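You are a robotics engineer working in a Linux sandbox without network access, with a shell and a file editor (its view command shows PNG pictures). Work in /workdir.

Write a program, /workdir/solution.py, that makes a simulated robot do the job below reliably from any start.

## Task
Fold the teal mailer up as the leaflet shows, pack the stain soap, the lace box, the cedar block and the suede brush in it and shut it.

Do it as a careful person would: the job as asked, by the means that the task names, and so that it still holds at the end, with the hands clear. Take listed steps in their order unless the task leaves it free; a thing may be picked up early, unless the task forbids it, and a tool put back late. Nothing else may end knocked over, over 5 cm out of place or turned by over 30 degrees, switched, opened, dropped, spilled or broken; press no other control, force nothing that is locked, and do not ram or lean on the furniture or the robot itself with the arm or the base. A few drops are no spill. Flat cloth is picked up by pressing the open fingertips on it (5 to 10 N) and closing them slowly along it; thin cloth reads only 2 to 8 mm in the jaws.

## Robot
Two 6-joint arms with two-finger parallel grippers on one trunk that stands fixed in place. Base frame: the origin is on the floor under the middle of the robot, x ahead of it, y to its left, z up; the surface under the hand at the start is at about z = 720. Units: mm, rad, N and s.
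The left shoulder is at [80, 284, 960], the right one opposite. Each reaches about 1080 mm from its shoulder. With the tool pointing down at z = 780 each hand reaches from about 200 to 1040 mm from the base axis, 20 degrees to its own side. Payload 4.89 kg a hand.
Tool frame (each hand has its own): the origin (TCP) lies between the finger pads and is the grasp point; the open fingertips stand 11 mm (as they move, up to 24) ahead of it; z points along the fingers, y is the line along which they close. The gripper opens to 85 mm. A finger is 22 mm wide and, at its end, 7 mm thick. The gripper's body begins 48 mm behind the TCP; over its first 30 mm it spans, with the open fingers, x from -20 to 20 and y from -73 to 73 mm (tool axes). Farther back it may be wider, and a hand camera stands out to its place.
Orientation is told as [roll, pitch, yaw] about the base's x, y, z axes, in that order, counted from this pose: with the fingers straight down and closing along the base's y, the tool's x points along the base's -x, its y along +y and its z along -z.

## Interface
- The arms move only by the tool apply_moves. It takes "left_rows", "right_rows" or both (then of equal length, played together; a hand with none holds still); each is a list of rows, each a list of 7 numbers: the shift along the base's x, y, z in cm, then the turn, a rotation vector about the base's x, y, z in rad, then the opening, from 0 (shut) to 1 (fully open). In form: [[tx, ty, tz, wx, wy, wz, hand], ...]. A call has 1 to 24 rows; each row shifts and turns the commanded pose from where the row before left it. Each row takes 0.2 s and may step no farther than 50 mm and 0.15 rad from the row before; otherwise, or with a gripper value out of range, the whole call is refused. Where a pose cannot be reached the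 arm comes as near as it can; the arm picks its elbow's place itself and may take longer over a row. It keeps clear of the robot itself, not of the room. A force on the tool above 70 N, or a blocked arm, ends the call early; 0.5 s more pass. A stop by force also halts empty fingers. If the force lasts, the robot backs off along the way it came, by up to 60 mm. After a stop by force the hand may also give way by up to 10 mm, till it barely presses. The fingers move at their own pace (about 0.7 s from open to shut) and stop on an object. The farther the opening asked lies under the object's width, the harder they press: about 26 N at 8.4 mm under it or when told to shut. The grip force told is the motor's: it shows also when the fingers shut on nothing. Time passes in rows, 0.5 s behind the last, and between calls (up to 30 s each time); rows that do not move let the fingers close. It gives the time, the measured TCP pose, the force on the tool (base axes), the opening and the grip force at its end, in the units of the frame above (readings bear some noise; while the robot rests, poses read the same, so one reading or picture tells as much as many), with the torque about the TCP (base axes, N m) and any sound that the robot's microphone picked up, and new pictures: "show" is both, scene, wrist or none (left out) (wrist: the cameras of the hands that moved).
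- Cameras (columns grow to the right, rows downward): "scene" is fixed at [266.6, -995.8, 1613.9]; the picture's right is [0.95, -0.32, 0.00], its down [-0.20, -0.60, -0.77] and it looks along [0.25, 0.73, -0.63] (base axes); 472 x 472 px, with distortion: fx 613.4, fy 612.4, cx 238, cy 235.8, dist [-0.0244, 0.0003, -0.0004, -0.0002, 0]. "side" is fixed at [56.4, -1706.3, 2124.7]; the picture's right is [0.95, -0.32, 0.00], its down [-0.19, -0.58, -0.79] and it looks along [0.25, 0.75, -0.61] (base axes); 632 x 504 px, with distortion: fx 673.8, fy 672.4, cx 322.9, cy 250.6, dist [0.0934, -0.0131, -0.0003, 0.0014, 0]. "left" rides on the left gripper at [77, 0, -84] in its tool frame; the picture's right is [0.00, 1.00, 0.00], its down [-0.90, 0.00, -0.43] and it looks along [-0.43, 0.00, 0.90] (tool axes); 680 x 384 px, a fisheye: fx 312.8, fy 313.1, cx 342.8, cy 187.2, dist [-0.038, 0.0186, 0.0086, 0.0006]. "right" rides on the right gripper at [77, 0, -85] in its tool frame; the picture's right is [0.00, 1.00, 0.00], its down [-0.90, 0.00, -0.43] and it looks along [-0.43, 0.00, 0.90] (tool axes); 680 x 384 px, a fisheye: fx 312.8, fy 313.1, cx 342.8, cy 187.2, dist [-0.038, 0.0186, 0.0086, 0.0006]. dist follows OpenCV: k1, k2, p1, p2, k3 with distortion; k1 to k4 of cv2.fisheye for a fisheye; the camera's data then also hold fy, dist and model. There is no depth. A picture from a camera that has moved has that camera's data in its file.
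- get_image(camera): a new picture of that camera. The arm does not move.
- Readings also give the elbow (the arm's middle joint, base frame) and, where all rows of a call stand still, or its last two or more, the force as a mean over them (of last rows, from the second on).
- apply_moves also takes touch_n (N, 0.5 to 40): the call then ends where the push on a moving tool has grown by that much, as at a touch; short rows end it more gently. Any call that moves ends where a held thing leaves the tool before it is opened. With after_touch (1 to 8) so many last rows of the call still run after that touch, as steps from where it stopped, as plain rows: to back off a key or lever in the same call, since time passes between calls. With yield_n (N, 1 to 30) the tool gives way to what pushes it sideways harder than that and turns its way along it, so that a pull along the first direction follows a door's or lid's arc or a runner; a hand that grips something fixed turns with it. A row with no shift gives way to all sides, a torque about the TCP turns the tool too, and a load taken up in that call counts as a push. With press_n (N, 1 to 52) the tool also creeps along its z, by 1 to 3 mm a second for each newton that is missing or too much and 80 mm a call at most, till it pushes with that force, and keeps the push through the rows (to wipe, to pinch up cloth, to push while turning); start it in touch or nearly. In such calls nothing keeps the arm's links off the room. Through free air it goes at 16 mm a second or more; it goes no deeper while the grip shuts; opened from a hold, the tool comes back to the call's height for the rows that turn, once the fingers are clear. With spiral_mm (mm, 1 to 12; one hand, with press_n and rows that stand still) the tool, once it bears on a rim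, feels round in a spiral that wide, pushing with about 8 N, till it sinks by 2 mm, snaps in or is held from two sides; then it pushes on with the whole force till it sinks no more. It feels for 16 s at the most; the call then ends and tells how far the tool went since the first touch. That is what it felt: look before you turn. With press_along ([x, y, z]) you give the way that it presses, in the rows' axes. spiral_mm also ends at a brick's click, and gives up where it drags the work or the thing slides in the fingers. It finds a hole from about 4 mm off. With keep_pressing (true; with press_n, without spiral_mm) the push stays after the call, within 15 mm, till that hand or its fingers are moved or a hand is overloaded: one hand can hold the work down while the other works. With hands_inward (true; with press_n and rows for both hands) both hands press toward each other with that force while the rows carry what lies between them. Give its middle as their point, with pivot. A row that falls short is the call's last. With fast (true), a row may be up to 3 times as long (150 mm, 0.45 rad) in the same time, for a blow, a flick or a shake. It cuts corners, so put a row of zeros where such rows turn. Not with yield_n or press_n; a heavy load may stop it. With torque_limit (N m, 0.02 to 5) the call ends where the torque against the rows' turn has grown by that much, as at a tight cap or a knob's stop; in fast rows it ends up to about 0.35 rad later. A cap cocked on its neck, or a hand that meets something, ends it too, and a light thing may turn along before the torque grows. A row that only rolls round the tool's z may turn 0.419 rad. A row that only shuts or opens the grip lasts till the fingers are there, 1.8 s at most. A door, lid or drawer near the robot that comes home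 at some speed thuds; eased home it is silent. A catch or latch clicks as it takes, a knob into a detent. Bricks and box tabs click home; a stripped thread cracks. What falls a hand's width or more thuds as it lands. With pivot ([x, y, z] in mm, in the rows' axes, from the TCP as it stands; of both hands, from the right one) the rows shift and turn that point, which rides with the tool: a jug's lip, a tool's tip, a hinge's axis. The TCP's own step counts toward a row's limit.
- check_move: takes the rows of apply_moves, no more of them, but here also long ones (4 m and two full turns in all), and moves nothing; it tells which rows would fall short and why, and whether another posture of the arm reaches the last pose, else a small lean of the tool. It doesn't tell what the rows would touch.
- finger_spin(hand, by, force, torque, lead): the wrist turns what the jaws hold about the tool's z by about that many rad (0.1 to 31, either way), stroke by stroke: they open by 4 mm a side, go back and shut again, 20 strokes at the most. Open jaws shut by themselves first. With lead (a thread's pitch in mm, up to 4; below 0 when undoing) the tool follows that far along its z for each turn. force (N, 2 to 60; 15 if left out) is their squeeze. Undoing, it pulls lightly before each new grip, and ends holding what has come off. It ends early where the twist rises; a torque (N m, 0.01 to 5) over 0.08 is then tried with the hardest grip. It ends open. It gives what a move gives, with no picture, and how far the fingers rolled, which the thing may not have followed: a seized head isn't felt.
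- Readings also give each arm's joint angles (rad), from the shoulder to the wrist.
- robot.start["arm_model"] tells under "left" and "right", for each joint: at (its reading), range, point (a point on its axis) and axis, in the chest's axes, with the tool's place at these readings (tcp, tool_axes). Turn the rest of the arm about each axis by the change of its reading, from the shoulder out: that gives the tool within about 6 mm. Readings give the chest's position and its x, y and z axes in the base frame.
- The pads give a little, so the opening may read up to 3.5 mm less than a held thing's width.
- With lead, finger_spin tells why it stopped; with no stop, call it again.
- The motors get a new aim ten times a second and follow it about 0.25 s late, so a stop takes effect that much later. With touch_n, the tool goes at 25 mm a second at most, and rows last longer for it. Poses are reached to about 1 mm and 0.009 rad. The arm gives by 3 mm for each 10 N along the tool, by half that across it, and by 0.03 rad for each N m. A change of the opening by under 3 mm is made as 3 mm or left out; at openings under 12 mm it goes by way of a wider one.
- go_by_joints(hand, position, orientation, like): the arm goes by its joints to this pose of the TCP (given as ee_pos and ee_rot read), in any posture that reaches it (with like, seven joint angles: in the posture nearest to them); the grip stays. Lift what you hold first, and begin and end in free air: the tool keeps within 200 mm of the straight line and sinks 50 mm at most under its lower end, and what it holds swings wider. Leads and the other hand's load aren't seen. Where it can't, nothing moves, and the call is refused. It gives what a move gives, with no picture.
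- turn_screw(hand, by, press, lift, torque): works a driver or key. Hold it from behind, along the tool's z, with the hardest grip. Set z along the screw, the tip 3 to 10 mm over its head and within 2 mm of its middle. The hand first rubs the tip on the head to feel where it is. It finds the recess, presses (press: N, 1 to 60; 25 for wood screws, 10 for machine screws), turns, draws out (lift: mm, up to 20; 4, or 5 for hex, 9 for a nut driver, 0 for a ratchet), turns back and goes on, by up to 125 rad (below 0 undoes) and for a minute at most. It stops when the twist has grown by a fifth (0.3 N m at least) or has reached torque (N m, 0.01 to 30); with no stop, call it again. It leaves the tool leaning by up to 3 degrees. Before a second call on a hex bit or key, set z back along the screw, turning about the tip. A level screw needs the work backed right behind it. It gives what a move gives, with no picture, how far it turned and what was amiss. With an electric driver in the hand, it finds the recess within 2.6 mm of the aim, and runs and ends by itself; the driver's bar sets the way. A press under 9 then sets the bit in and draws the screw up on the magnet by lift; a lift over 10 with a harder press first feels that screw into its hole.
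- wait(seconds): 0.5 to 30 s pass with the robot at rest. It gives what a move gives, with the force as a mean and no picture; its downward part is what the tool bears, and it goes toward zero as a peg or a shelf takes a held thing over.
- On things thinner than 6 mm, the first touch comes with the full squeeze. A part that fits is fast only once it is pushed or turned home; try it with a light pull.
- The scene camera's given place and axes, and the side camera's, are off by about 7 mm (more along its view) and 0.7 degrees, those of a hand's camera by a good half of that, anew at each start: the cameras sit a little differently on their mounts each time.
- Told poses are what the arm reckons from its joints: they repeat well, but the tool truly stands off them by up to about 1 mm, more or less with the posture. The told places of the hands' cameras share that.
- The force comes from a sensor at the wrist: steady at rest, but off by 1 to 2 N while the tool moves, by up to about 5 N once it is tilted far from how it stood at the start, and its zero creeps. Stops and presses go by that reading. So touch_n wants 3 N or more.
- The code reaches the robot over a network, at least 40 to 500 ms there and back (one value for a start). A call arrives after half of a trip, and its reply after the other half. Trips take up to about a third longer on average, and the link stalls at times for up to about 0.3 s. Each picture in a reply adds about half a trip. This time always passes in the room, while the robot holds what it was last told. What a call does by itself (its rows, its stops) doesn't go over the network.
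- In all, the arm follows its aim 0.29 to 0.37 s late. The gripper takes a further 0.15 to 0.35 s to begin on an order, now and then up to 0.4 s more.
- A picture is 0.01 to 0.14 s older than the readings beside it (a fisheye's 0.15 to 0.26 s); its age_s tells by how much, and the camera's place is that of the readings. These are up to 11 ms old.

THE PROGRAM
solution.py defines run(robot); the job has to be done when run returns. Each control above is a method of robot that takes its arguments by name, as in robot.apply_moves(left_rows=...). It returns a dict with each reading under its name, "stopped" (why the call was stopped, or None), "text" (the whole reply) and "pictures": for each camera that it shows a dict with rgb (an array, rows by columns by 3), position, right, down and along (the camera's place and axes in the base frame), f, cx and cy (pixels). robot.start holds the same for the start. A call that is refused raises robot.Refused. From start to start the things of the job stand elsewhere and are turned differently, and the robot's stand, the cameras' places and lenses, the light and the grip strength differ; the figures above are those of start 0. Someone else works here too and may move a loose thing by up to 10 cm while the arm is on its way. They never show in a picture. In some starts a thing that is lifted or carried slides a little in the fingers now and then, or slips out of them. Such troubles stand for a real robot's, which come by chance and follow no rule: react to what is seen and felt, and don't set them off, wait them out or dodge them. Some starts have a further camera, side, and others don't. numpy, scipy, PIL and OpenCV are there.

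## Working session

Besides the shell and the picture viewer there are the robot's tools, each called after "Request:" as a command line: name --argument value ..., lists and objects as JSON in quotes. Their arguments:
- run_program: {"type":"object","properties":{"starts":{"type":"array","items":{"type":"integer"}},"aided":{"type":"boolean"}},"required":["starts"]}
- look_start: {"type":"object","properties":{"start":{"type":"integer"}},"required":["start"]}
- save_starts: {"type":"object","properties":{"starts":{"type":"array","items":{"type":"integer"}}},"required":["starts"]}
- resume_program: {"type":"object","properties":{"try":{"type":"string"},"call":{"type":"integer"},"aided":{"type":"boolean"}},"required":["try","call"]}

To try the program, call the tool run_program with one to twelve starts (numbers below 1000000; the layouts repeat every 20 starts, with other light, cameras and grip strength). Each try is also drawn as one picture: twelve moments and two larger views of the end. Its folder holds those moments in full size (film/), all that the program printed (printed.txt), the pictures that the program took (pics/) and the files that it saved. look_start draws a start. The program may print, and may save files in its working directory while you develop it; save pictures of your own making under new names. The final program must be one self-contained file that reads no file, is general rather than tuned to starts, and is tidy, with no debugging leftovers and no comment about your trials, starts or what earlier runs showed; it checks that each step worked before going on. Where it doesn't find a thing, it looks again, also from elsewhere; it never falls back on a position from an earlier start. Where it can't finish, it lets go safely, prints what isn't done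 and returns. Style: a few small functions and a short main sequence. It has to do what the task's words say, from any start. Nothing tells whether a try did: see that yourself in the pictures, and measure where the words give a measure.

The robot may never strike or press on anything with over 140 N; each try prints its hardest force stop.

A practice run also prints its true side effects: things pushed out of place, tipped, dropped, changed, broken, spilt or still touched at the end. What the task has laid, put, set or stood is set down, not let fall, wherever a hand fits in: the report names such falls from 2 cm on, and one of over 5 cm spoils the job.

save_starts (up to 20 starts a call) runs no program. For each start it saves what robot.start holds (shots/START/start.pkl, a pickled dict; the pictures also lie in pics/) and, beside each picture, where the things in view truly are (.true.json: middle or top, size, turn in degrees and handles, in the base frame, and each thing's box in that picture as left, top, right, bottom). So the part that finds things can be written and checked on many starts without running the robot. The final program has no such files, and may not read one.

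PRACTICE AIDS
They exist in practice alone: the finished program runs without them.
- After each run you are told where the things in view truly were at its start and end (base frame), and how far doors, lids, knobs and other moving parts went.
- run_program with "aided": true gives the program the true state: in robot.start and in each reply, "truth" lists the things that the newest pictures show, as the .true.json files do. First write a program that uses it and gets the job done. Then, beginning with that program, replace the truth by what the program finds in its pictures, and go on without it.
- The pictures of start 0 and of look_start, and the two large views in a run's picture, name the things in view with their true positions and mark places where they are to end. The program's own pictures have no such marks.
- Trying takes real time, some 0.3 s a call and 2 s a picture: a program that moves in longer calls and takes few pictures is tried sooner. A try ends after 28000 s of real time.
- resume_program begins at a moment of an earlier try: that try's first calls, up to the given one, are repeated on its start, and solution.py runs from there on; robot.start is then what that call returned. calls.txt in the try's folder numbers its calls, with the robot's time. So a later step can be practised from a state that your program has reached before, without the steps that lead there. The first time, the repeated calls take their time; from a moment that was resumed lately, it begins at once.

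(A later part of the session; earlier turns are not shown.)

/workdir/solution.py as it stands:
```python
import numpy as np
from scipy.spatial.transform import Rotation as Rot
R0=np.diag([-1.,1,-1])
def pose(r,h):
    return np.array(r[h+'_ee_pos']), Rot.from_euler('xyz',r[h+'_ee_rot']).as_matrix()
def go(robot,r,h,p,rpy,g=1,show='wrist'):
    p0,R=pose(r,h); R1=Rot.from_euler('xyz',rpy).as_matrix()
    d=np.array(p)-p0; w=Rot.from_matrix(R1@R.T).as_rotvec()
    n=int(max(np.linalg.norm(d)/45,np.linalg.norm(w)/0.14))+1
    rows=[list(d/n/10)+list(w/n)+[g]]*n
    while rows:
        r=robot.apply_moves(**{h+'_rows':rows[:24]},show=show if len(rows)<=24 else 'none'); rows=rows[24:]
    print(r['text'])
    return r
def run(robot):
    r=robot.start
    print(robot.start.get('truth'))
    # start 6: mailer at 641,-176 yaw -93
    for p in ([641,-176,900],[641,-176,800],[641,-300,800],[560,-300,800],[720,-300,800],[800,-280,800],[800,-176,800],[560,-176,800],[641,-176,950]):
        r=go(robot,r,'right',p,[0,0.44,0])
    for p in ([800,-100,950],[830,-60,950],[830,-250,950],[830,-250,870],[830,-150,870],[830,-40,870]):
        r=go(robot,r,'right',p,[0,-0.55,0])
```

View /workdir/out/m.png

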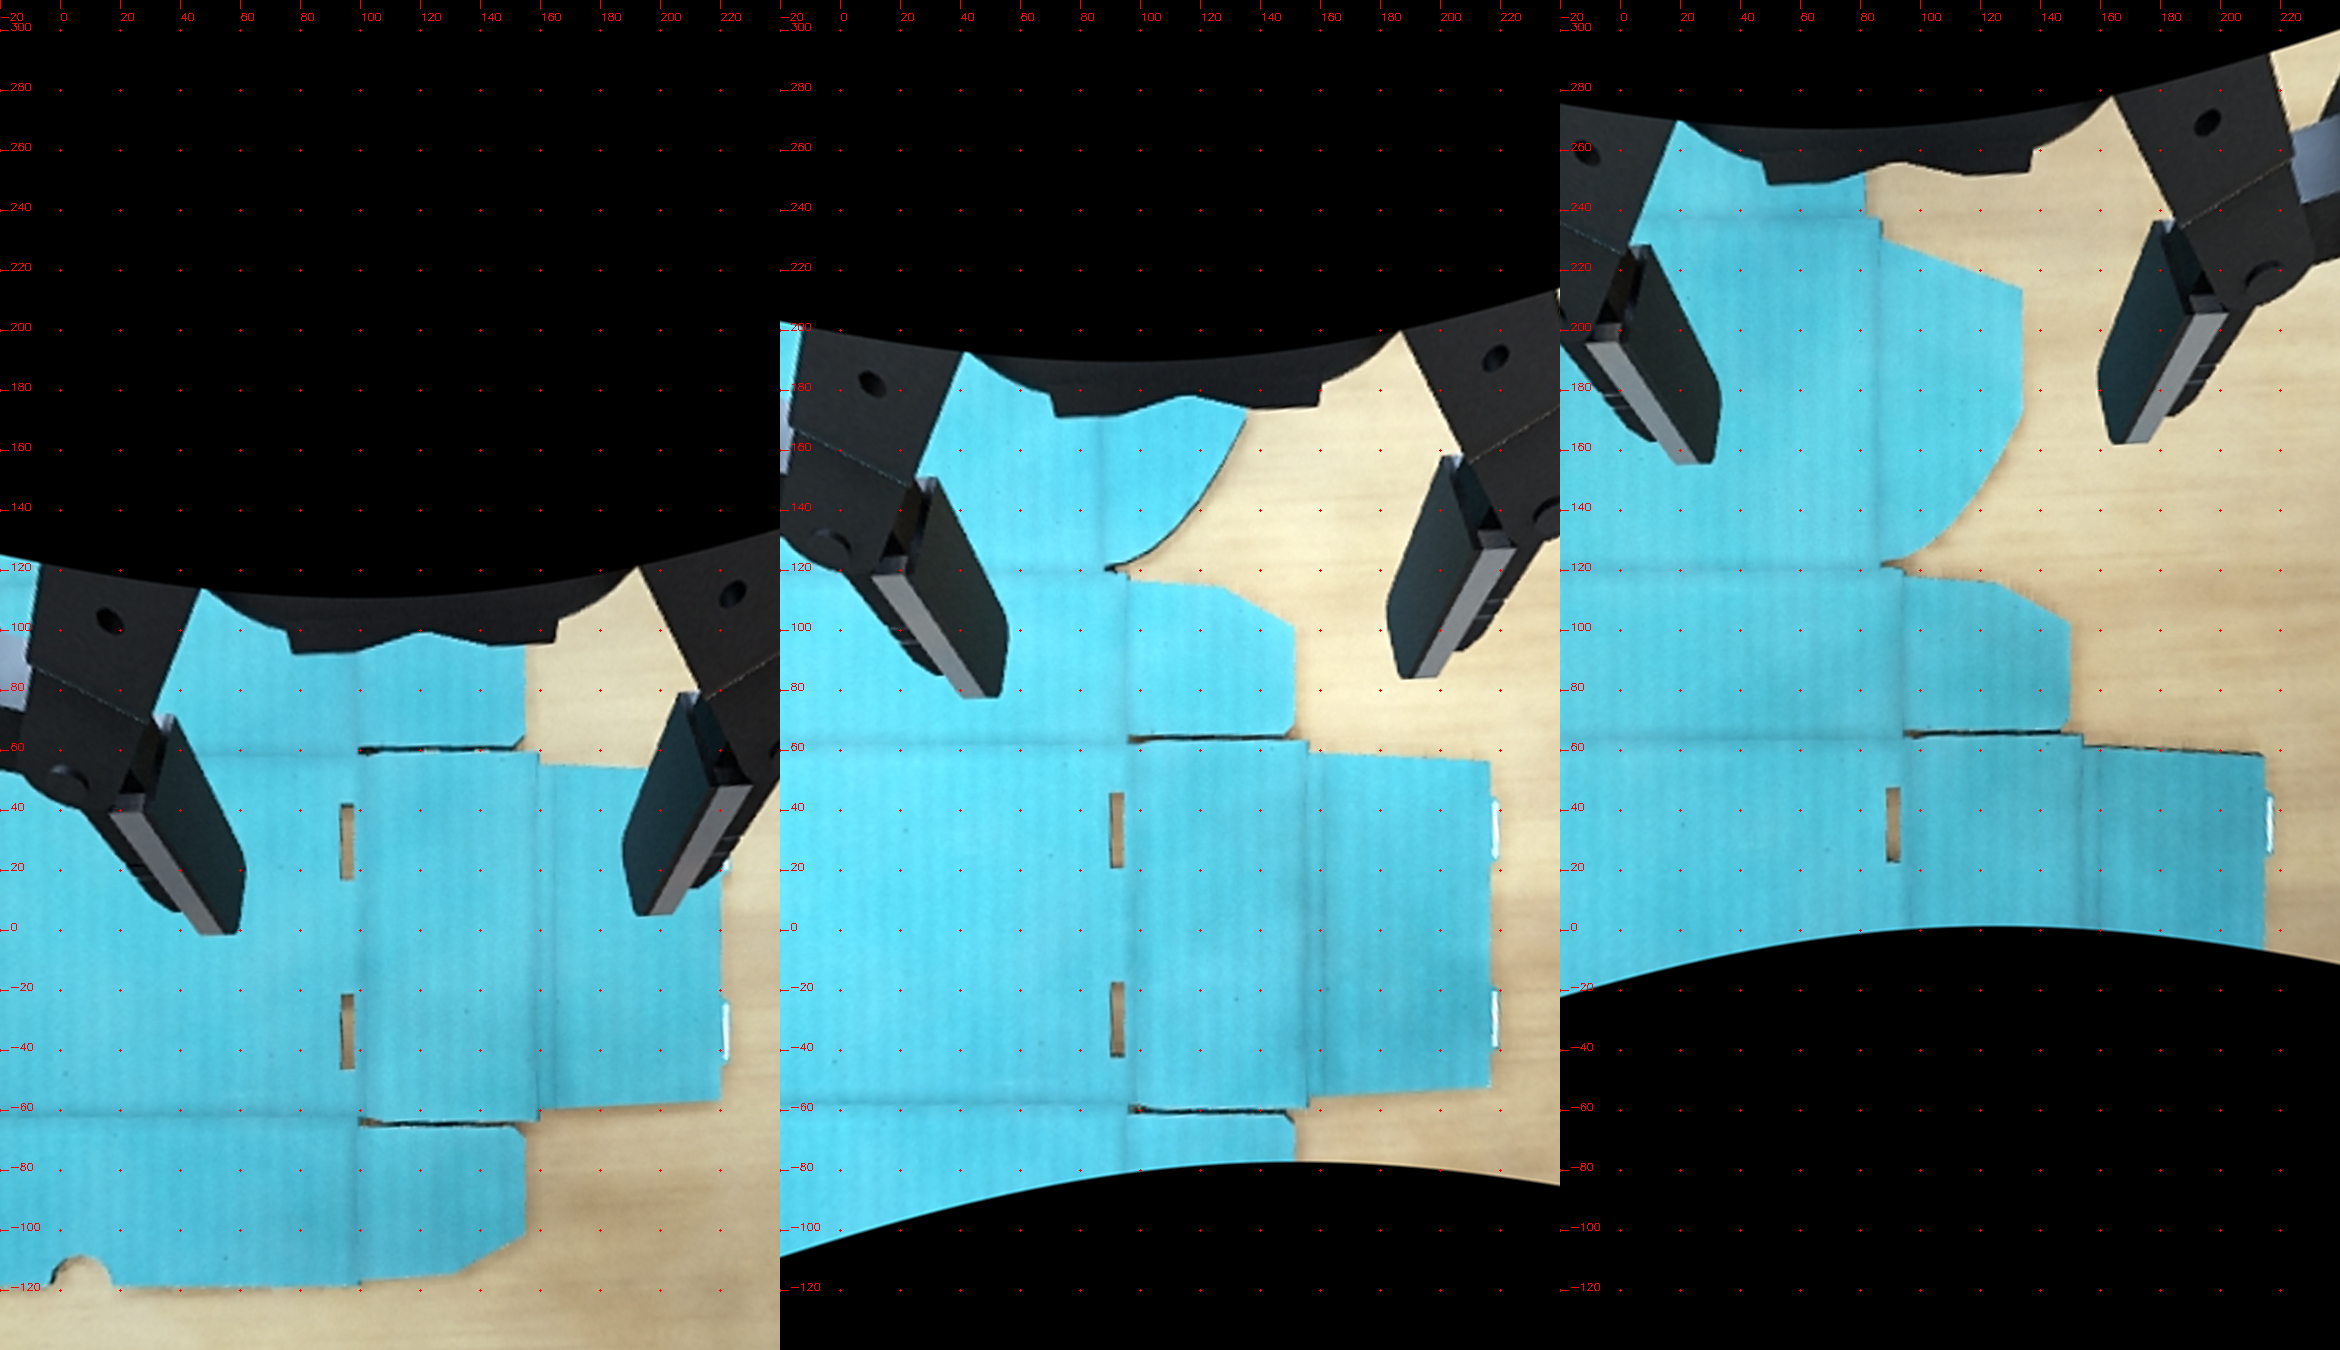

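View /workdir/out/m2.png

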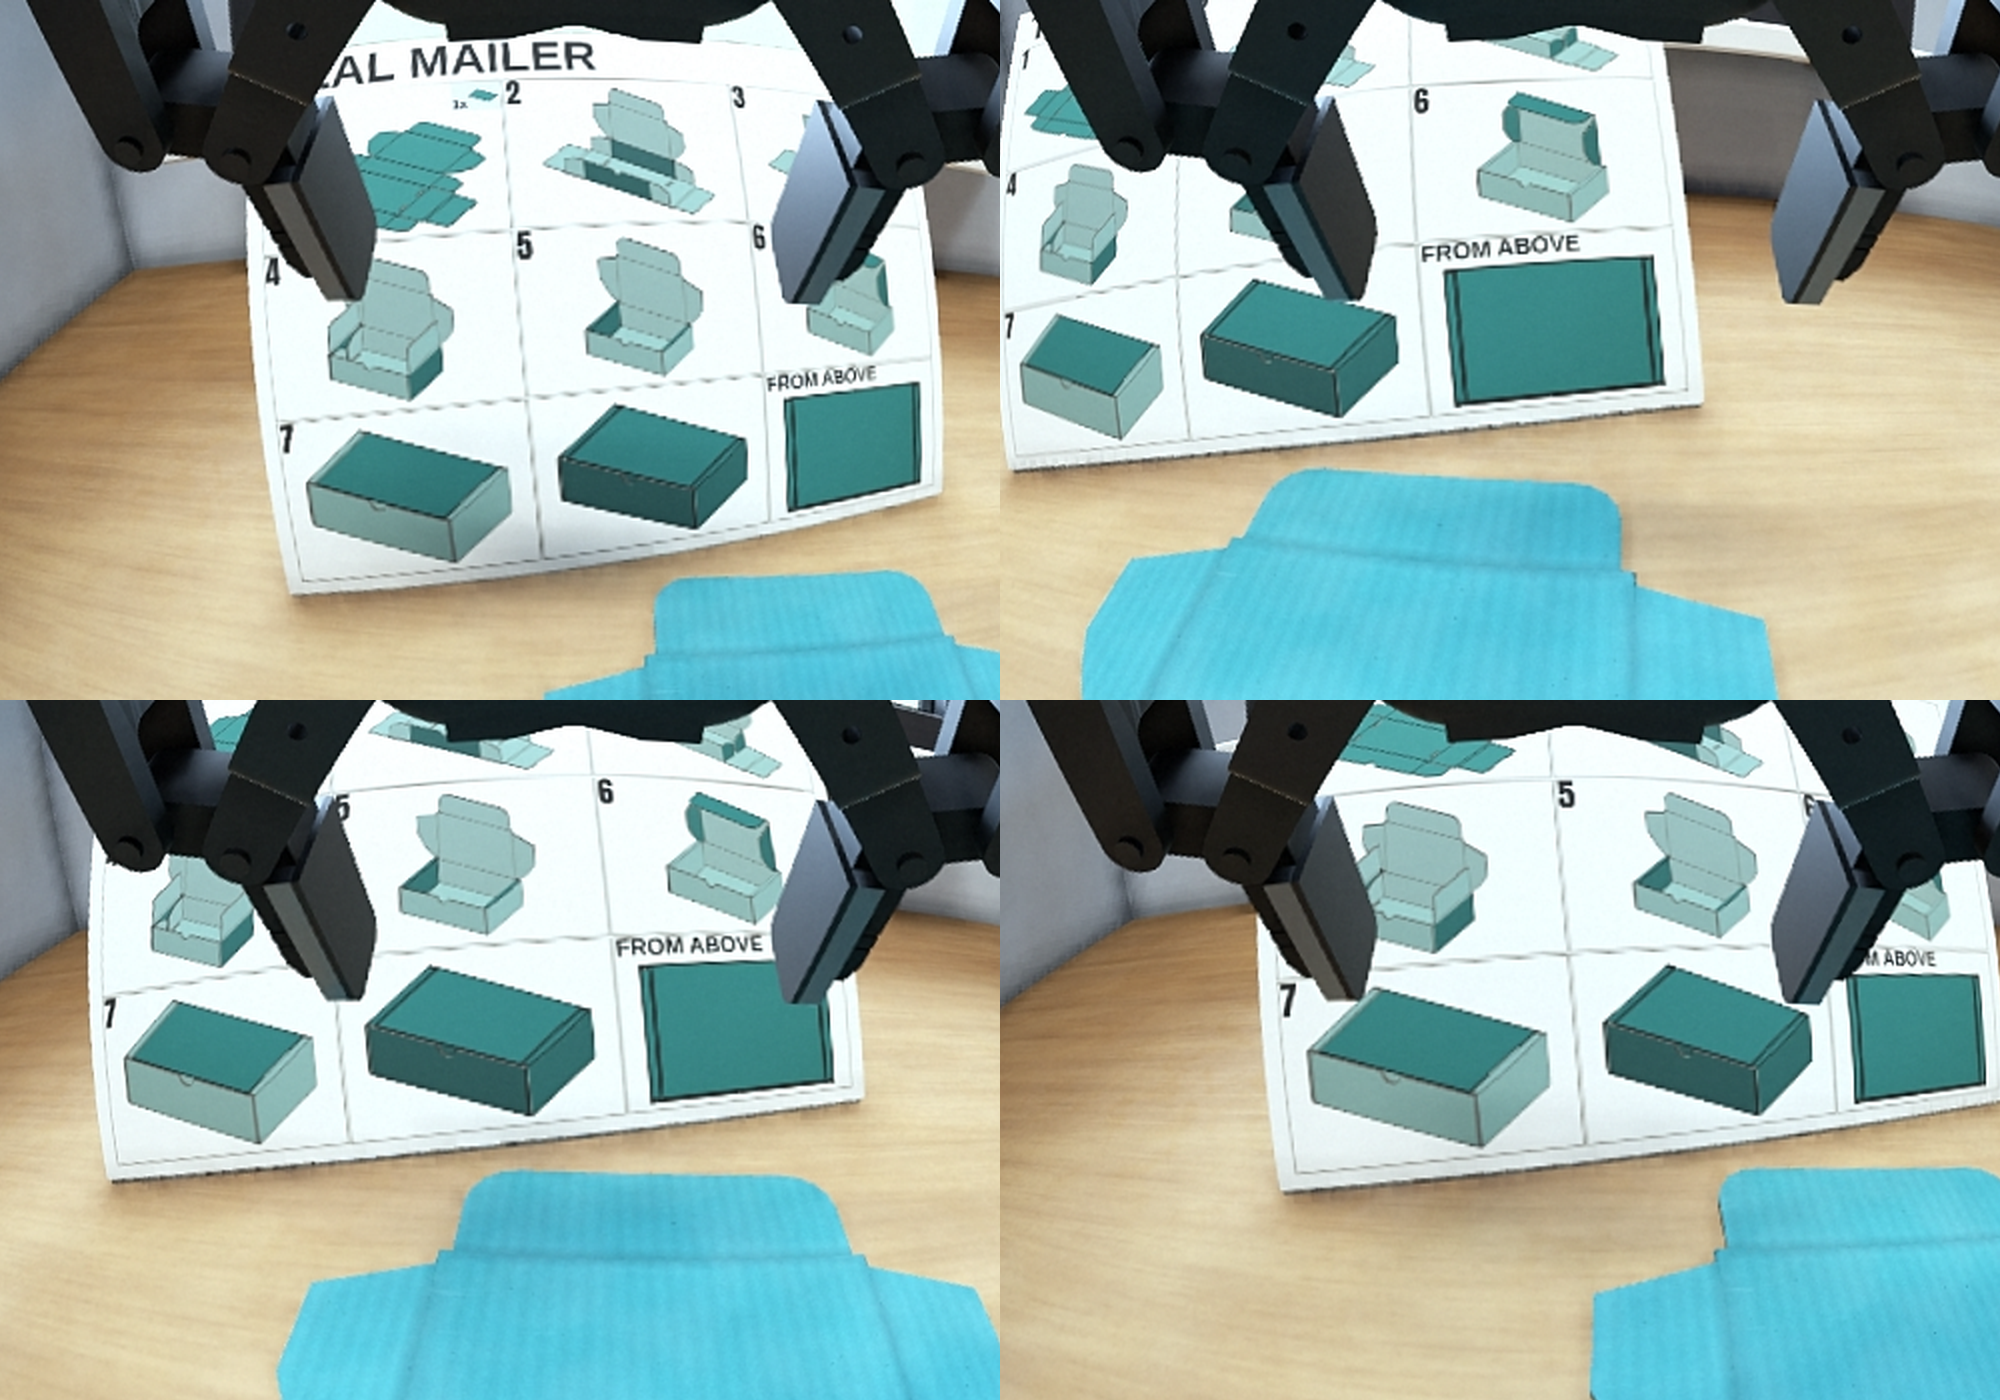

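```bash
cd /workdir; python3 -c "import mujoco" ; pip list 2>/dev/null | head -40; mkdir -p exp; cat > exp/lib.py <<'E'
import numpy as np
from scipy.spatial.transform import Rotation as Rot
np.set_printoptions(precision=1,suppress=True,linewidth=200)
DOWN=np.diag([-1.,1,-1])
def rv(*a): return Rot.from_rotvec(np.array(a,float)).as_matrix()
def Rx(d): return rv(np.radians(d),0,0)
def Ry(d): return rv(0,np.radians(d),0)
def Rz(d): return rv(0,0,np.radians(d))
def tiplen(g):
    return float(np.interp(g*85,[0,10,20,30,40,50,60,70,78,85],[24,24,23.6,23,22,20.6,18.6,16.1,13.5,11]))
class Bot:
    def __init__(s,robot):
        s.robot=robot; s.r=robot.start; s.cmd={}; s.g={}; s.T={}; s.n=0
        for h in('left','right'):
            s.cmd[h]=s.pose(h); s.g[h]=min(1,s.r[h+'_finger_gap']/85) if s.r[h+'_finger_gap']>2 else 0
        s.note(s.r)
    def pose(s,h):
        return np.array(s.r[h+'_ee_pos'],float), Rot.from_euler('xyz',s.r[h+'_ee_rot']).as_matrix()@DOWN
    def force(s,h): return np.array(s.r[h+'_contact_force'])
    def note(s,r):
        for t in r.get('truth') or []: s.T[t['name'].replace('teal mailer ','')]=dict(t,n=s.n)
    def rows(s,h,way,step,turn):
        p,R=s.cmd[h]; g=s.g[h]; out=[]
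        for w in way:
            p1,R1=w[0],w[1]; g1=w[2] if len(w)>2 and w[2] is not None else g
            d=p1-p; a=Rot.from_matrix(R1@R.T).as_rotvec()
            n=max(1,int(np.ceil(max(np.linalg.norm(d)/step,np.linalg.norm(a)/turn))))
            out.append((d,a,g,g1,n)); p,R,g=p1,R1,g1
        return out
    def move(s,left=None,right=None,step=45,turn=.14,**kw):
        ways={h:w for h,w in(('left',left),('right',right)) if w}
        segs={h:s.rows(h,w,step,turn) for h,w in ways.items()}
        m=max(len(v) for v in segs.values()); rows={h:[] for h in ways}
        for i in range(m):
            n=max(v[i][4] for v in segs.values() if i<len(v))
            for h,v in segs.items():
                if i<len(v): d,a,g,g1,_=v[i]; rows[h]+=[[*map(float,d/n/10),*map(float,a/n),float(g1)]]*n
                else: rows[h]+=[[0,0,0,0,0,0,float(v[-1][3])]]*n
        N=len(next(iter(rows.values())))
        for i in range(0,N,24):
            s.r=s.robot.apply_moves(**{h+'_rows':v[i:i+24] for h,v in rows.items()},**kw); s.n+=1; s.note(s.r)
            if s.r['stopped']: break
        for h,w in ways.items():
            s.g[h]=segs[h][-1][3]
            s.cmd[h]=s.pose(h) if s.r['stopped'] or 'press_n' in kw else (np.array(w[-1][0],float),w[-1][1])
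        if s.r['stopped'] and 'touch' not in str(s.r['stopped']): print('STOPPED',s.r['stopped'])
        return s.r
    def look(s,*cams):
        out=[]
        for c in cams:
            r=s.robot.get_image(camera=c); s.n+=1; s.note(r); out.append(r['pictures'][c])
        return out
    def angles(s,tag='',cams=('scene','side')):
        n=s.n; s.look(*cams)
        sh=lambda k:''.join(w[0] for w in k.split()).upper() if k!='lid' else 'LID'
        m=s.T['teal mailer']
        print(tag,'#%d'%s.n,m['centre'],m['yaw'],m['tilt'],' '.join('%s=%.0f'%(sh(k),t['now']) for k,t in sorted(s.T.items()) if 'now' in t and t['n']>n))
    def frame(s):
        m=s.T['teal mailer']; s.o=np.array([*m['centre'][:2],720.]); s.B=Rz(m['yaw'])
    def at(s,u,v,z,yaw=0,lu=0,lv=0,g=0,y=0):
        """fingertip at box (u,v,z); hand's body leaning lu deg toward +u, lv deg toward +v"""
        R=s.B@Ry(lu)@Rx(-lv)@Rz(90+yaw)@DOWN
        return (s.o+s.B@np.array([u,v,z],float)-R@np.array([0,y,tiplen(g)]),R,g)
    def tip(s,h):
        p,R=s.pose(h); return (p+R[:,2]*tiplen(s.r[h+'_finger_gap']/85)-s.o)@s.B
    def say(s,tag=''):
        print(tag,'t=%.1f'%s.r['time'],*['| %s tip %s F %s gap %.1f'%(h[0],s.tip(h),s.force(h)@s.B,s.r[h+'_finger_gap']) for h in('left','right')])
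E
cat > exp/e1.py <<'E'
def run(robot):
    b=Bot(robot); b.frame(); at=b.at
    b.move(left=[at(-70,35,150,lu=-30)],right=[at(50,-140,100,lu=15)]); b.say('above')
    b.move(left=[at(-70,35,15,lu=-30)],right=[at(50,-140,12,lu=0)]); b.say('near')
    r=b.move(right=[at(50,-140,-5)],touch_n=4); b.say('touch'); print(r['text'])
    b.move(right=[b.cmd['right']]); b.say('still')
    z=b.tip('right')[2]
    r=b.move(left=[at(-70,35,-5,lu=-30)],touch_n=4); b.say('touch')
    p,R=b.cmd['left']
    for i in range(3):
        b.move(left=[(p-[0,0,2*(i+1)],R)]); b.say('deeper')
    b.move(right=[at(50,-140,z+1.0)]); b.say('up1')
    r=b.move(right=[at(50,-120,z+1.0)],touch_n=4); b.say('edge')
    v=b.tip('right')[1]; rad=-61.5-(v+11)
    print('rad',rad)
    for a in (0,3,6,10,20,30,45,60,75):
        q=np.radians(a)
        b.move(right=[at(50,-61.5-11-(rad-1.5)*np.cos(q),z+1+rad*np.sin(q))],step=3); b.say('arc %d'%a)
        if a in(10,30,75): b.angles()
E
cat > mk <<'E'
#!/bin/bash
cat exp/lib.py exp/$1.py > solution.py; python3 -m py_compile solution.py
E
chmod +x mk; ./mk e1
```

```text
(no output)
```

Request:
run_program --starts '[7]' --aided true

```text
start 7: the program ran to its end; ended at 31 s after 25 calls; force stops 0; side effects: parcel is still touched; picture: runs/003_start7/film.png
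truly, at the start (base frame, mm): teal mailer middle [464.0, 8.0, 721.0], turned -87.0 degrees; stain soap middle [722.0, 366.0, 738.0], turned 76.0 degrees; teal mailer inside top [468.0, 9.0, 723.0], turned -87.0 degrees; lace box middle [649.0, 380.0, 737.0], turned 70.0 degrees; cedar block middle [580.0, 409.0, 737.0], turned 76.0 degrees; suede brush middle [507.0, 423.0, 737.0], turned 70.0 degrees; teal mailer back wall middle [555.0, 13.0, 721.0], turned to -0.0 degrees (shut 90.0, open 0.0); teal mailer lid middle [643.0, 18.0, 721.0], turned to -0.0 degrees (shut 90.0, open 0.0); teal mailer right back ear middle [560.0, -109.0, 721.0], turned to 0.0 degrees (shut 90.0, open 0.0); teal mailer right lid wing middle [651.0, -90.0, 721.0], turned to 0.0 degrees (shut 90.0, open 0.0); goods board middle [614.0, 395.0, 724.0], turned 73.0 degrees; teal mailer left back ear middle [546.0, 135.0, 721.0], turned to 0.0 degrees (shut 90.0, open 0.0); teal mailer right outer wall middle [471.0, -119.0, 721.0], turned to 0.0 degrees (shut 90.0, open 0.0); teal mailer left lid wing middle [638.0, 127.0, 721.0], turned to 0.0 degrees (shut 90.0, open 0.0); teal mailer tuck flap middle [728.0, 23.0, 721.0], turned to -0.0 degrees (shut 90.0, open 0.0); teal mailer left outer wall middle [457.0, 136.0, 721.0], turned to 0.0 degrees (shut 90.0, open 0.0)
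truly, at the end (base frame, mm): teal mailer middle [468.0, 8.0, 721.0], turned -85.0 degrees; stain soap middle [722.0, 366.0, 738.0], turned 76.0 degrees; teal mailer inside top [472.0, 9.0, 723.0], turned -85.0 degrees; lace box middle [649.0, 380.0, 737.0], turned 70.0 degrees; cedar block middle [580.0, 409.0, 737.0], turned 76.0 degrees; suede brush middle [507.0, 423.0, 737.0], turned 70.0 degrees; teal mailer left outer wall middle [457.0, 135.0, 722.0], turned to 0.0 degrees (shut 90.0, open 0.0); teal mailer left back ear middle [547.0, 138.0, 722.0], turned to 0.0 degrees (shut 90.0, open 0.0); teal mailer left wall top middle [454.0, 168.0, 722.0], turned to -0.0 degrees (shut 90.0, open 0.0); teal mailer front wall middle [378.0, 1.0, 722.0], turned to 0.0 degrees (shut 90.0, open 0.0); teal mailer back wall middle [558.0, 16.0, 721.0], turned to -0.0 degrees (shut 90.0, open 0.0); teal mailer right front ear middle [389.0, -121.0, 722.0], turned to 0.0 degrees (shut 90.0, open 0.0); teal mailer left inner wall middle [452.0, 199.0, 722.0], turned to -0.0 degrees (shut 90.0, open 0.0); teal mailer left front ear middle [369.0, 123.0, 722.0], turned to 0.0 degrees (shut 90.0, open 0.0); teal mailer right outer wall middle [479.0, -119.0, 722.0], turned to 0.0 degrees (shut 90.0, open 0.0); teal mailer left lid wing middle [639.0, 132.0, 722.0], turned to 0.0 degrees (shut 90.0, open 0.0)
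truly, parts that move: teal mailer back wall turns from 90 (shut) to 0 (open) degrees: -0 at the start, -0 to -0 on the way, -0 at the end; teal mailer lid turns from 90 (shut) to 0 (open) degrees: -0 at the start, -0 to -0 on the way, -0 at the end; teal mailer right back ear turns from 90 (shut) to 0 (open) degrees: 0 at the start, 0 to 0 on the way, 0 at the end; teal mailer right lid wing turns from 90 (shut) to 0 (open) degrees: 0 at the start, 0 to 0 on the way, 0 at the end; teal mailer left back ear turns from 90 (shut) to 0 (open) degrees: 0 at the start, 0 to 0 on the way, 0 at the end; teal mailer right outer wall turns from 90 (shut) to 0 (open) degrees: 0 at the start, 0 to 0 on the way, 0 at the end; teal mailer left lid wing turns from 90 (shut) to 0 (open) degrees: 0 at the start, 0 to 0 on the way, 0 at the end; teal mailer tuck flap turns from 90 (shut) to 0 (open) degrees: -0 at the start, -0 to -0 on the way, -0 at the end
left hand): the force on the tool changed by as much as was asked; the commanded pose now lies on the row's line, as far along as the tool got
touch t=8.9 | l tip [-69.4  35.6   4.9] F [0.4 0.5 0.7] gap 0.0 | r tip [  49.8 -139.5    0. ] F [ 0.4 -0.  -0.1] gap 0.0
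deeper t=10.0 | l tip [-69.4  35.5   4.5] F [ 0.2 -0.5  4.4] gap 0.0 | r tip [  49.7 -139.5   -0.1] F [ 0.6 -0.3  0. ] gap 0.0
deeper t=11.1 | l tip [-69.2  35.5   3.8] F [-0.1 -1.7  9.9] gap 0.0 | r tip [  49.7 -139.6   -0.1] F [-0.  -0.4 -0.3] gap 0.0
deeper t=12.2 | l tip [-69.3  35.5   3.5] F [-0.  -2.3 13.5] gap 0.0 | r tip [  49.7 -139.7   -0.1] F [ 0.2 -0.4 -0.1] gap 0.0
up1 t=13.5 | l tip [-69.3  35.6   3.5] F [ 0.2 -2.3 13.2] gap 0.0 | r tip [  49.7 -139.7    0.9] F [ 0.2 -0.1  0.1] gap 0.0
STOPPED stopped in row 1 (right hand): the force on the tool changed by as much as was asked; the commanded pose now lies on the row's line, as far along as the tool got
edge t=15.3 | l tip [-70.3  36.7   4.7] F [-0.9  1.3  2.9] gap 0.0 | r tip [  50.  -128.3    0.9] F [ 0.   0.  -0.1] gap 0.0
rad 55.79521342030762
arc 0 t=16.3 | l tip [-70.2  36.6   4.7] F [-1.1  1.2  3.2] gap 0.0 | r tip [  50.  -127.2    0.7] F [ 0.1 -0.4  0.3] gap 0.0
arc 3 t=17.4 | l tip [-70.2  36.6   4.7] F [-1.   1.   3.6] gap 0.0 | r tip [  50.1 -127.1    4. ] F [ 0.1 -0.2  0.1] gap 0.0
arc 6 t=18.5 | l tip [-70.1  36.5   4.7] F [-1.1  1.2  3.4] gap 0.0 | r tip [  50.  -126.8    6.7] F [ 0.1 -0.  -0.1] gap 0.0
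arc 10 t=19.8 | l tip [-70.1  36.4   4.7] F [-0.9  1.5  3.5] gap 0.0 | r tip [  49.8 -125.8   10.8] F [ 0.3 -0.1 -0.4] gap 0.0
 #16 [468.0, 8.0, 721.0] -85.0 0 BW=-0 FW=0 LBE=0 LFE=0 LIW=-0 LLW=0 LOW=0 LWT=-0 RFE=0 ROW=0
arc 20 t=22.1 | l tip [-70.1  36.4   4.7] F [-1.2  1.3  3.5] gap 0.0 | r tip [  50.  -123.6   20. ] F [-0.3  0.  -0.3] gap 0.0
arc 30 t=23.7 | l tip [-70.1  36.4   4.7] F [-0.8  1.   3.5] gap 0.0 | r tip [  50.3 -119.3   28.5] F [ 0.4 -0.5  0.2] gap 0.0
 #20 [468.0, 8.0, 721.0] -85.0 0 BW=-0 FW=0 LBE=0 LFE=0 LIW=-0 LLW=0 LOW=0 LWT=-0 RFE=0 ROW=0
arc 45 t=26.2 | l tip [-70.1  36.4   4.7] F [-0.9  1.4  3.3] gap 0.0 | r tip [  50.3 -110.9   40. ] F [ 0.   0.1 -0.1] gap 0.0
arc 60 t=28.1 | l tip [-70.1  36.4   4.7] F [-0.8  0.9  3.6] gap 0.0 | r tip [ 50.2 -99.9  49.4] F [0.2 0.1 0.2] gap 0.0
arc 75 t=29.9 | l tip [-70.1  36.4   4.7] F [-0.7  1.1  3.5] gap 0.0 | r tip [ 50.3 -87.2  54.1] F [-0.1 -0.5 -0.2] gap 0.0
 #25 [468.0, 8.0, 721.0] -85.0 0 BW=-0 FW=0 LBE=0 LFE=0 LIW=-0 LLW=0 LOW=0 LWT=-0 RFE=0 ROW=0
```

```bash
cd /workdir; head -32 runs/003_start7/printed.txt
```

```text
above t=3.1 | l tip [-69.7  34.7 149.4] F [0.5 0.3 0. ] gap 0.0 | r tip [  49.7 -139.5  100.4] F [-0.1 -0.5  0.7] gap 0.0
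near t=4.5 | l tip [-69.1  35.5  14.6] F [0.4 0.7 0.8] gap 0.0 | r tip [  49.8 -139.3   12.3] F [-0.3  0.  -0.2] gap 0.0
STOPPED stopped in row 1 (right hand): the force on the tool changed by as much as was asked; the commanded pose now lies on the row's line, as far along as the tool got
touch t=6.3 | l tip [-69.2  35.3  14.6] F [0.  0.3 0.4] gap 0.0 | r tip [  49.7 -139.5   -0.1] F [ 0.1 -0.3  0.5] gap 0.0
time: 6.3
left_ee_pos: [495.1, 91.0, 755.4]
left_ee_rot: [-0.525, 0.004, 0.052]
left_contact_force: [0.3, 0.0, 0.4]
left_moment: [0.06, 0.06, 0.01]
left_finger_gap: 0.0
left_gripper_force: 25.6
left_joint angles: [0.166, 0.555, 0.0, 2.236, 2.913, 1.059, 0.251]
left_elbow: [280.0, 376.1, 1321.2]
right_ee_pos: [327.3, -49.0, 743.9]
right_ee_rot: [0.003, 0.0, 0.049]
right_contact_force: [-0.3, -0.1, 0.5]
right_moment: [0.06, -0.04, 0.01]
right_finger_gap: 0.0
right_gripper_force: 25.6
right_joint angles: [0.648, 0.436, 0.0, 2.293, 2.731, 1.569, 0.599]
right_elbow: [199.0, -306.0, 1344.9]
right joints allow a turn about the tool's z of: [2.443, -3.665]
chest position: [0.1, 0.1, 960.1]
chest axes: [[1.0, 0.0, 0.0], [0.0, 1.0, 0.0], [0.0, 0.0, 1.0]]
stopped in row 1 (right hand): the force on the tool changed by as much as was asked; the commanded pose now lies on the row's line, as far along as the tool got
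still t=7.3 | l tip [-69.1  35.3  14.6] F [0.5 0.3 0.6] gap 0.0 | r tip [  49.8 -139.5   -0.1] F [ 0.1 -0.4  0. ] gap 0.0
STOPPED stopped in row 1 (left hand): the force on the tool changed by as much as was asked; the commanded pose now lies on the row's line, as far along as the tool got
touch t=8.9 | l tip [-69.4  35.6   4.9] F [0.4 0.5 0.7] gap 0.0 | r tip [  49.8 -139.5    0. ] F [ 0.4 -0.  -0.1] gap 0.0
deeper t=10.0 | l tip [-69.4  35.5   4.5] F [ 0.2 -0.5  4.4] gap 0.0 | r tip [  49.7 -139.5   -0.1] F [ 0.6 -0.3  0. ] gap 0.0
deeper t=11.1 | l tip [-69.2  35.5   3.8] F [-0.1 -1.7  9.9] gap 0.0 | r tip [  49.7 -139.6   -0.1] F [-0.  -0.4 -0.3] gap 0.0
deeper t=12.2 | l tip [-69.3  35.5   3.5] F [-0.  -2.3 13.5] gap 0.0 | r tip [  49.7 -139.7   -0.1] F [ 0.2 -0.4 -0.1] gap 0.0
up1 t=13.5 | l tip [-69.3  35.6   3.5] F [ 0.2 -2.3 13.2] gap 0.0 | r tip [  49.7 -139.7    0.9] F [ 0.2 -0.1  0.1] gap 0.0
```

View /workdir/runs/003_start7/film.png

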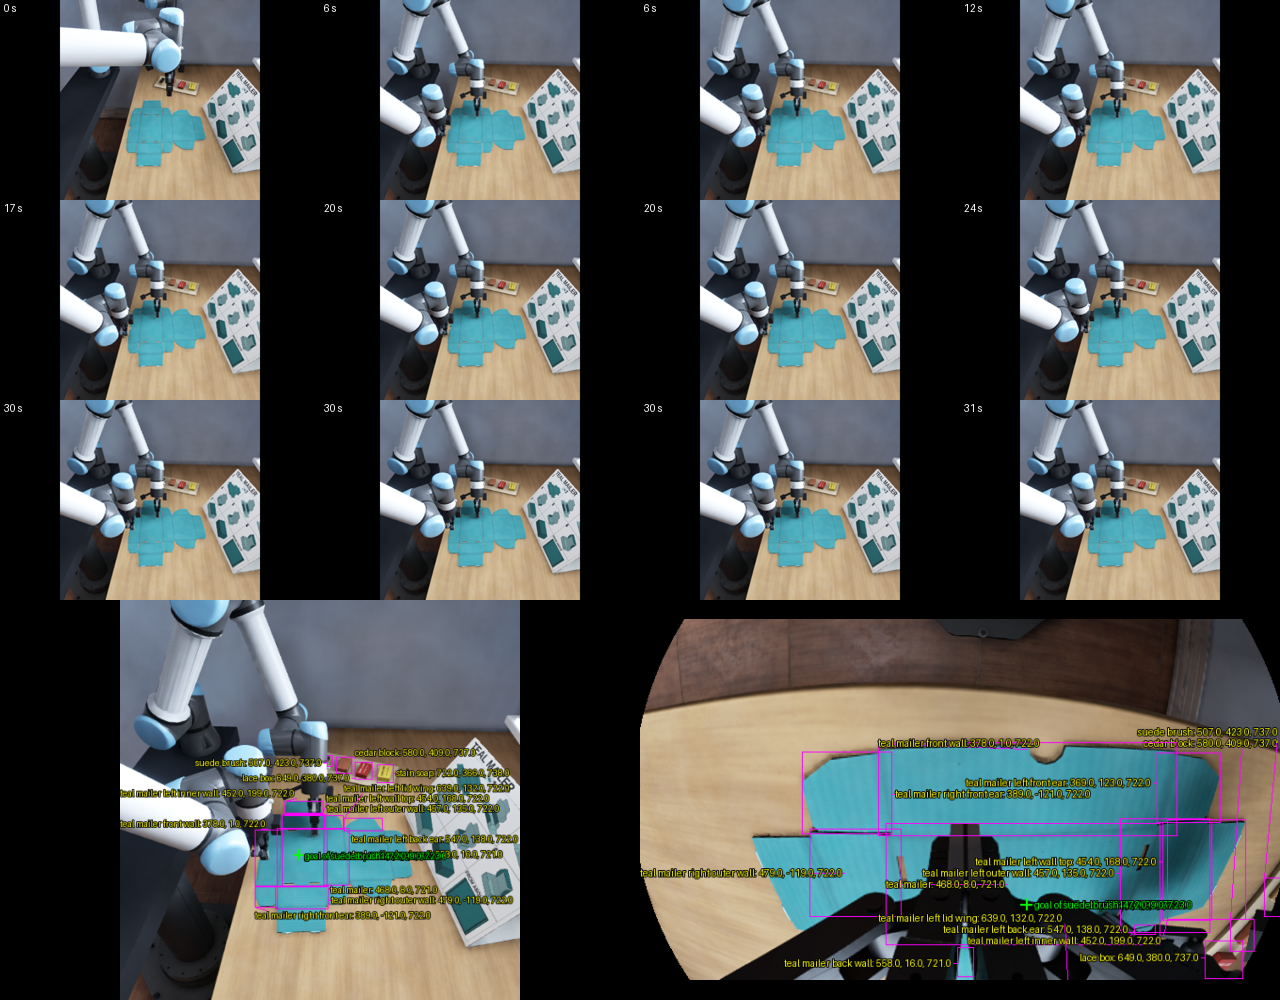

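```bash
cd /workdir; python3 - <<'E'
s=open('exp/lib.py').read()
s=s.replace("""            s.g[h]=segs[h][-1][3]
            s.cmd[h]=s.pose(h) if s.r['stopped'] or 'press_n' in kw else (np.array(w[-1][0],float),w[-1][1])
        if s.r['stopped'] and 'touch' not in str(s.r['stopped']): print('STOPPED',s.r['stopped'])""","""            s.g[h]=segs[h][-1][3]
            s.cmd[h]=s.pose(h) if 'press_n' in kw else (np.array(w[-1][0],float),w[-1][1])
        if s.r['stopped']:
            s.cmd={h:s.pose(h) for h in s.cmd}
            if 'as was asked' not in str(s.r['stopped']): print('STOPPED',s.r['stopped'])""")
s+='''    def press(s,h,f):
        for i in range(6):
            e=f-s.force(h)[2]
            if abs(e)<2.5: break
            p,R=s.cmd[h]; s.move(**{h:[(p-[0,0,min(e*.3,5)],R)]})
'''
open('exp/lib.py','w').write(s)
E
cat > exp/e1.py <<'E'
def run(robot):
    b=Bot(robot); b.frame(); at=b.at
    b.move(left=[at(0,35,150,lv=25,g=1)],right=[at(25,-140,100,lv=-10)]); b.say('above')
    b.move(left=[at(0,35,12,lv=25,g=1)],right=[at(25,-140,12,lu=0)]); b.say('near')
    r=b.move(right=[at(25,-140,-5)],touch_n=4); b.say('touch')
    z=b.tip('right')[2]
    r=b.move(left=[at(0,35,-5,lv=25,g=1)],touch_n=4); b.say('touch')
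    b.press('left',20); b.say('pressed')
    b.move(right=[at(25,-140,z+1.0)]); b.say('up1')
    for v in np.arange(-133,-120,1.):
        b.move(right=[at(25,v,z+1.0)]); b.say('edge')
        if (b.force('right')@b.B)[1]<-6: break
    rad=-61.5-(v+11)
    print('rad',rad)
    for a in (0,2,4,6,10,20,30,45,60,75):
        q=np.radians(a)
        b.move(right=[at(25,-61.5-11-rad*np.cos(q),z+1+rad*np.sin(q))],step=3); b.say('arc %d'%a)
        if a in(10,30,75): b.angles()
E
./mk e1
```

```text
(no output)
```

Request:
run_program --starts '[7]' --aided true

```text
start 7: the program ran to its end; ended at 38 s after 32 calls; force stops 0; side effects: parcel is still touched; picture: runs/004_start7/film.png
truly, at the start (base frame, mm): teal mailer middle [464.0, 8.0, 721.0], turned -87.0 degrees; stain soap middle [722.0, 366.0, 738.0], turned 76.0 degrees; teal mailer inside top [468.0, 9.0, 723.0], turned -87.0 degrees; lace box middle [649.0, 380.0, 737.0], turned 70.0 degrees; cedar block middle [580.0, 409.0, 737.0], turned 76.0 degrees; suede brush middle [507.0, 423.0, 737.0], turned 70.0 degrees; teal mailer back wall middle [555.0, 13.0, 721.0], turned to -0.0 degrees (shut 90.0, open 0.0); teal mailer lid middle [643.0, 18.0, 721.0], turned to -0.0 degrees (shut 90.0, open 0.0); teal mailer right back ear middle [560.0, -109.0, 721.0], turned to 0.0 degrees (shut 90.0, open 0.0); teal mailer right lid wing middle [651.0, -90.0, 721.0], turned to 0.0 degrees (shut 90.0, open 0.0); goods board middle [614.0, 395.0, 724.0], turned 73.0 degrees; teal mailer left back ear middle [546.0, 135.0, 721.0], turned to 0.0 degrees (shut 90.0, open 0.0); teal mailer right outer wall middle [471.0, -119.0, 721.0], turned to 0.0 degrees (shut 90.0, open 0.0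); teal mailer left lid wing middle [638.0, 127.0, 721.0], turned to 0.0 degrees (shut 90.0, open 0.0); teal mailer tuck flap middle [728.0, 23.0, 721.0], turned to -0.0 degrees (shut 90.0, open 0.0); teal mailer left outer wall middle [457.0, 136.0, 721.0], turned to 0.0 degrees (shut 90.0, open 0.0)
truly, at the end (base frame, mm): teal mailer middle [467.0, 8.0, 721.0], turned -86.0 degrees; stain soap middle [722.0, 366.0, 738.0], turned 76.0 degrees; teal mailer inside top [471.0, 8.0, 723.0], turned -86.0 degrees; lace box middle [649.0, 380.0, 737.0], turned 70.0 degrees; cedar block middle [580.0, 409.0, 737.0], turned 76.0 degrees; suede brush middle [507.0, 423.0, 737.0], turned 70.0 degrees; teal mailer back wall middle [557.0, 14.0, 721.0], turned to 0.0 degrees (shut 90.0, open 0.0); teal mailer front wall middle [377.0, 2.0, 722.0], turned to 1.2 degrees (shut 90.0, open 0.0); teal mailer right front ear middle [385.0, -120.0, 722.0], turned to 0.0 degrees (shut 90.0, open 0.0); teal mailer right back ear middle [564.0, -109.0, 722.0], turned to 0.0 degrees (shut 90.0, open 0.0); teal mailer left back ear middle [548.0, 135.0, 722.0], turned to 0.0 degrees (shut 90.0, open 0.0); teal mailer right outer wall middle [475.0, -120.0, 722.0], turned to 0.0 degrees (shut 90.0, open 0.0); teal mailer left outer wall middle [458.0, 135.0, 722.0], turned to 0.0 degrees (shut 90.0, open 0.0); teal mailer lid middle [646.0, 19.0, 721.0], turned to -0.0 degrees (shut 90.0, open 0.0); teal mailer left front ear middle [370.0, 124.0, 722.0], turned to 0.0 degrees (shut 90.0, open 0.0); teal mailer right wall top middle [477.0, -152.0, 722.0], turned to -0.0 degrees (shut 90.0, open 0.0)
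truly, parts that move: teal mailer back wall turns from 90 (shut) to 0 (open) degrees: -0 at the start, -0 to -0 on the way, 0 at the end; teal mailer lid turns from 90 (shut) to 0 (open) degrees: -0 at the start, -0 to -0 on the way, -0 at the end; teal mailer right back ear turns from 90 (shut) to 0 (open) degrees: 0 at the start, 0 to 0 on the way, 0 at the end; teal mailer right lid wing turns from 90 (shut) to 0 (open) degrees: 0 at the start, 0 to 0 on the way, 0 at the end; teal mailer left back ear turns from 90 (shut) to 0 (open) degrees: 0 at the start, 0 to 0 on the way, 0 at the end; teal mailer right outer wall turns from 90 (shut) to 0 (open) degrees: 0 at the start, 0 to 0 on the way, 0 at the end; teal mailer left lid wing turns from 90 (shut) to 0 (open) degrees: 0 at the start, 0 to 0 on the way, 0 at the end; teal mailer tuck flap turns from 90 (shut) to 0 (open) degrees: -0 at the start, -0 to -0 on the way, -0 at the end
.1 | l tip [-0.4 35.8  6.5] F [-2.3 -5.4 18.8] gap 85.6 | r tip [  25.  -132.5    0.3] F [ 0.6 -0.5  0.4] gap 0.0
edge t=15.2 | l tip [-0.4 35.8  6.5] F [-2.3 -5.2 18.6] gap 85.6 | r tip [  24.9 -131.1    0.9] F [ 0.2 -0.1  0.3] gap 0.0
edge t=16.3 | l tip [-0.4 35.9  6.5] F [-2.  -5.4 18.8] gap 85.6 | r tip [  25.1 -130.4    1. ] F [0.3 0.1 0. ] gap 0.0
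edge t=17.4 | l tip [-0.4 35.9  6.5] F [-2.1 -5.5 18.5] gap 85.6 | r tip [  24.8 -129.8    1.1] F [ 0.6 -2.1  0.1] gap 0.0
edge t=18.4 | l tip [ 0.  36.4  6.7] F [-1.3 -3.5 18.1] gap 85.6 | r tip [  25.  -129.3    1.1] F [ 0.5 -3.6  0.6] gap 0.0
edge t=19.5 | l tip [ 0.  36.6  6.7] F [-1.1 -3.  17.4] gap 85.6 | r tip [  25.1 -129.1    1.1] F [ 0.7 -5.   0.9] gap 0.0
edge t=20.6 | l tip [ 0.3 37.2  6.5] F [-0.7 -1.3 16.6] gap 85.6 | r tip [  24.4 -128.3    1. ] F [ 1.1 -5.9  0. ] gap 0.0
edge t=21.6 | l tip [ 0.4 37.6  6.5] F [-0.  -0.3 16.3] gap 85.6 | r tip [  24.5 -127.6    1. ] F [ 0.4 -6.9  0.5] gap 0.0
rad 52.5
arc 0 t=22.7 | l tip [ 0.4 37.6  6.5] F [ 0.1 -0.  16.2] gap 85.6 | r tip [  24.6 -127.6    1. ] F [ 0.4 -6.7  0.3] gap 0.0
arc 2 t=23.7 | l tip [ 0.2 37.8  6.4] F [ 0.2  0.1 16.1] gap 85.6 | r tip [  25.  -127.3    2.3] F [ 0.5 -7.4 -0.7] gap 0.0
arc 4 t=24.8 | l tip [ 0.2 37.8  6.4] F [-0.1  0.3 16. ] gap 85.6 | r tip [  25.  -127.4    3.6] F [-0.2 -5.3 -1. ] gap 0.0
arc 6 t=25.9 | l tip [ 0.2 37.9  6.4] F [ 0.3 -0.1 16.5] gap 85.6 | r tip [  24.7 -124.7    6.3] F [-0.4  0.1  0.4] gap 0.0
arc 10 t=27.2 | l tip [ 0.2 37.9  6.4] F [ 0.3  0.2 16. ] gap 85.6 | r tip [  24.7 -124.1   10.1] F [-0.5 -0.2  0.1] gap 0.0
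 #23 [467.0, 8.0, 721.0] -86.0 0 BW=0 FW=1 LBE=0 LFE=0 LOW=0 LID=-0 RBE=0 RFE=0 ROW=0 RWT=-0
arc 20 t=29.5 | l tip [ 0.2 37.8  6.4] F [ 0.1  0.2 16.3] gap 85.6 | r tip [  24.8 -121.6   19. ] F [ 0.1 -0.   0. ] gap 0.0
arc 30 t=31.1 | l tip [ 0.2 37.8  6.4] F [-0.1 -0.1 16.4] gap 85.6 | r tip [  25.  -117.9   26.6] F [-0.1  0.1 -0.2] gap 0.0
 #27 [467.0, 8.0, 721.0] -86.0 0 BW=0 FW=1 LBE=0 LFE=0 LOW=0 LID=-0 RBE=0 RFE=0 ROW=0 RWT=-0
arc 45 t=33.7 | l tip [ 0.2 37.8  6.4] F [-0.  -0.1 16.2] gap 85.6 | r tip [  24.6 -109.3   38.6] F [ 0.4  0.2 -0.3] gap 0.0
arc 60 t=35.5 | l tip [ 0.2 37.8  6.4] F [-0.1  0.1 16.3] gap 85.6 | r tip [ 24.8 -98.2  46.8] F [-0.3  0.2 -0.1] gap 0.0
arc 75 t=37.4 | l tip [ 0.2 37.8  6.4] F [ 0.1 -0.  16.2] gap 85.6 | r tip [ 24.7 -86.2  51.5] F [-0.2 -0.4  0. ] gap 0.0
 #32 [467.0, 8.0, 721.0] -86.0 0 BW=0 FW=1 LBE=0 LFE=0 LOW=0 LID=-0 RBE=0 RFE=0 ROW=0 RWT=-0
```

```bash
cd /workdir; cat > exp/e2.py <<'E'
def run(robot):
    b=Bot(robot); b.frame(); at=b.at
    b.move(left=[at(0,45,150,lv=35,g=1)],right=[at(25,-140,100,lv=-10)])
    b.move(left=[at(0,45,14,lv=35,g=1)],right=[at(25,-140,12,lu=0)])
    r=b.move(left=[at(0,45,-5,lv=35,g=1)],touch_n=4); b.say('touch')
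    for name,yaw,g,y,lv,off in (('pad12',90,1,42.5,-12,0),('pad3',90,1,42.5,-3,0),('back0',90,0,-7,0,0),('back6',90,0,-7,-6,0),('side15',0,0,0,-8,11)):
        A=lambda v,z:at(25,v-off,z,yaw=yaw,lv=lv,g=g,y=y)
        b.move(right=[A(-135,40)])
        b.move(right=[A(-135,10)])
        b.move(right=[A(-135,-5)],touch_n=4)
        z=10+(b.pose('right')[0][2]-A(-135,10)[0][2]); print(name,'z',z)
        b.press('left',25)
        b.move(right=[A(-135,z+.5)])
        for v in np.arange(-120,-105,2.):
            b.move(right=[A(v,z+.5)])
            if (b.force('right')@b.B)[1]<-7: break
        b.say('edge %.0f'%v)
        for dz in (2,4,6,9,12):
            b.move(right=[A(v+dz*dz/116,z+.5+dz)]); print('  dz',dz,b.force('right')@b.B)
        b.angles(name,('right',))
        b.move(right=[A(v-15,z+12)]); b.angles('released',('right',))
        if b.T['front wall']['now']>3:
            A=lambda v,z:at(25,v,z,yaw=yaw,lv=-10,g=0)
            b.move(right=[A(-140,50),A(-112,50),A(-112,4)]); b.move(right=[A(-112,40)]); b.angles('flattened',('right',))
E
./mk e2
```

```text
(no output)
```

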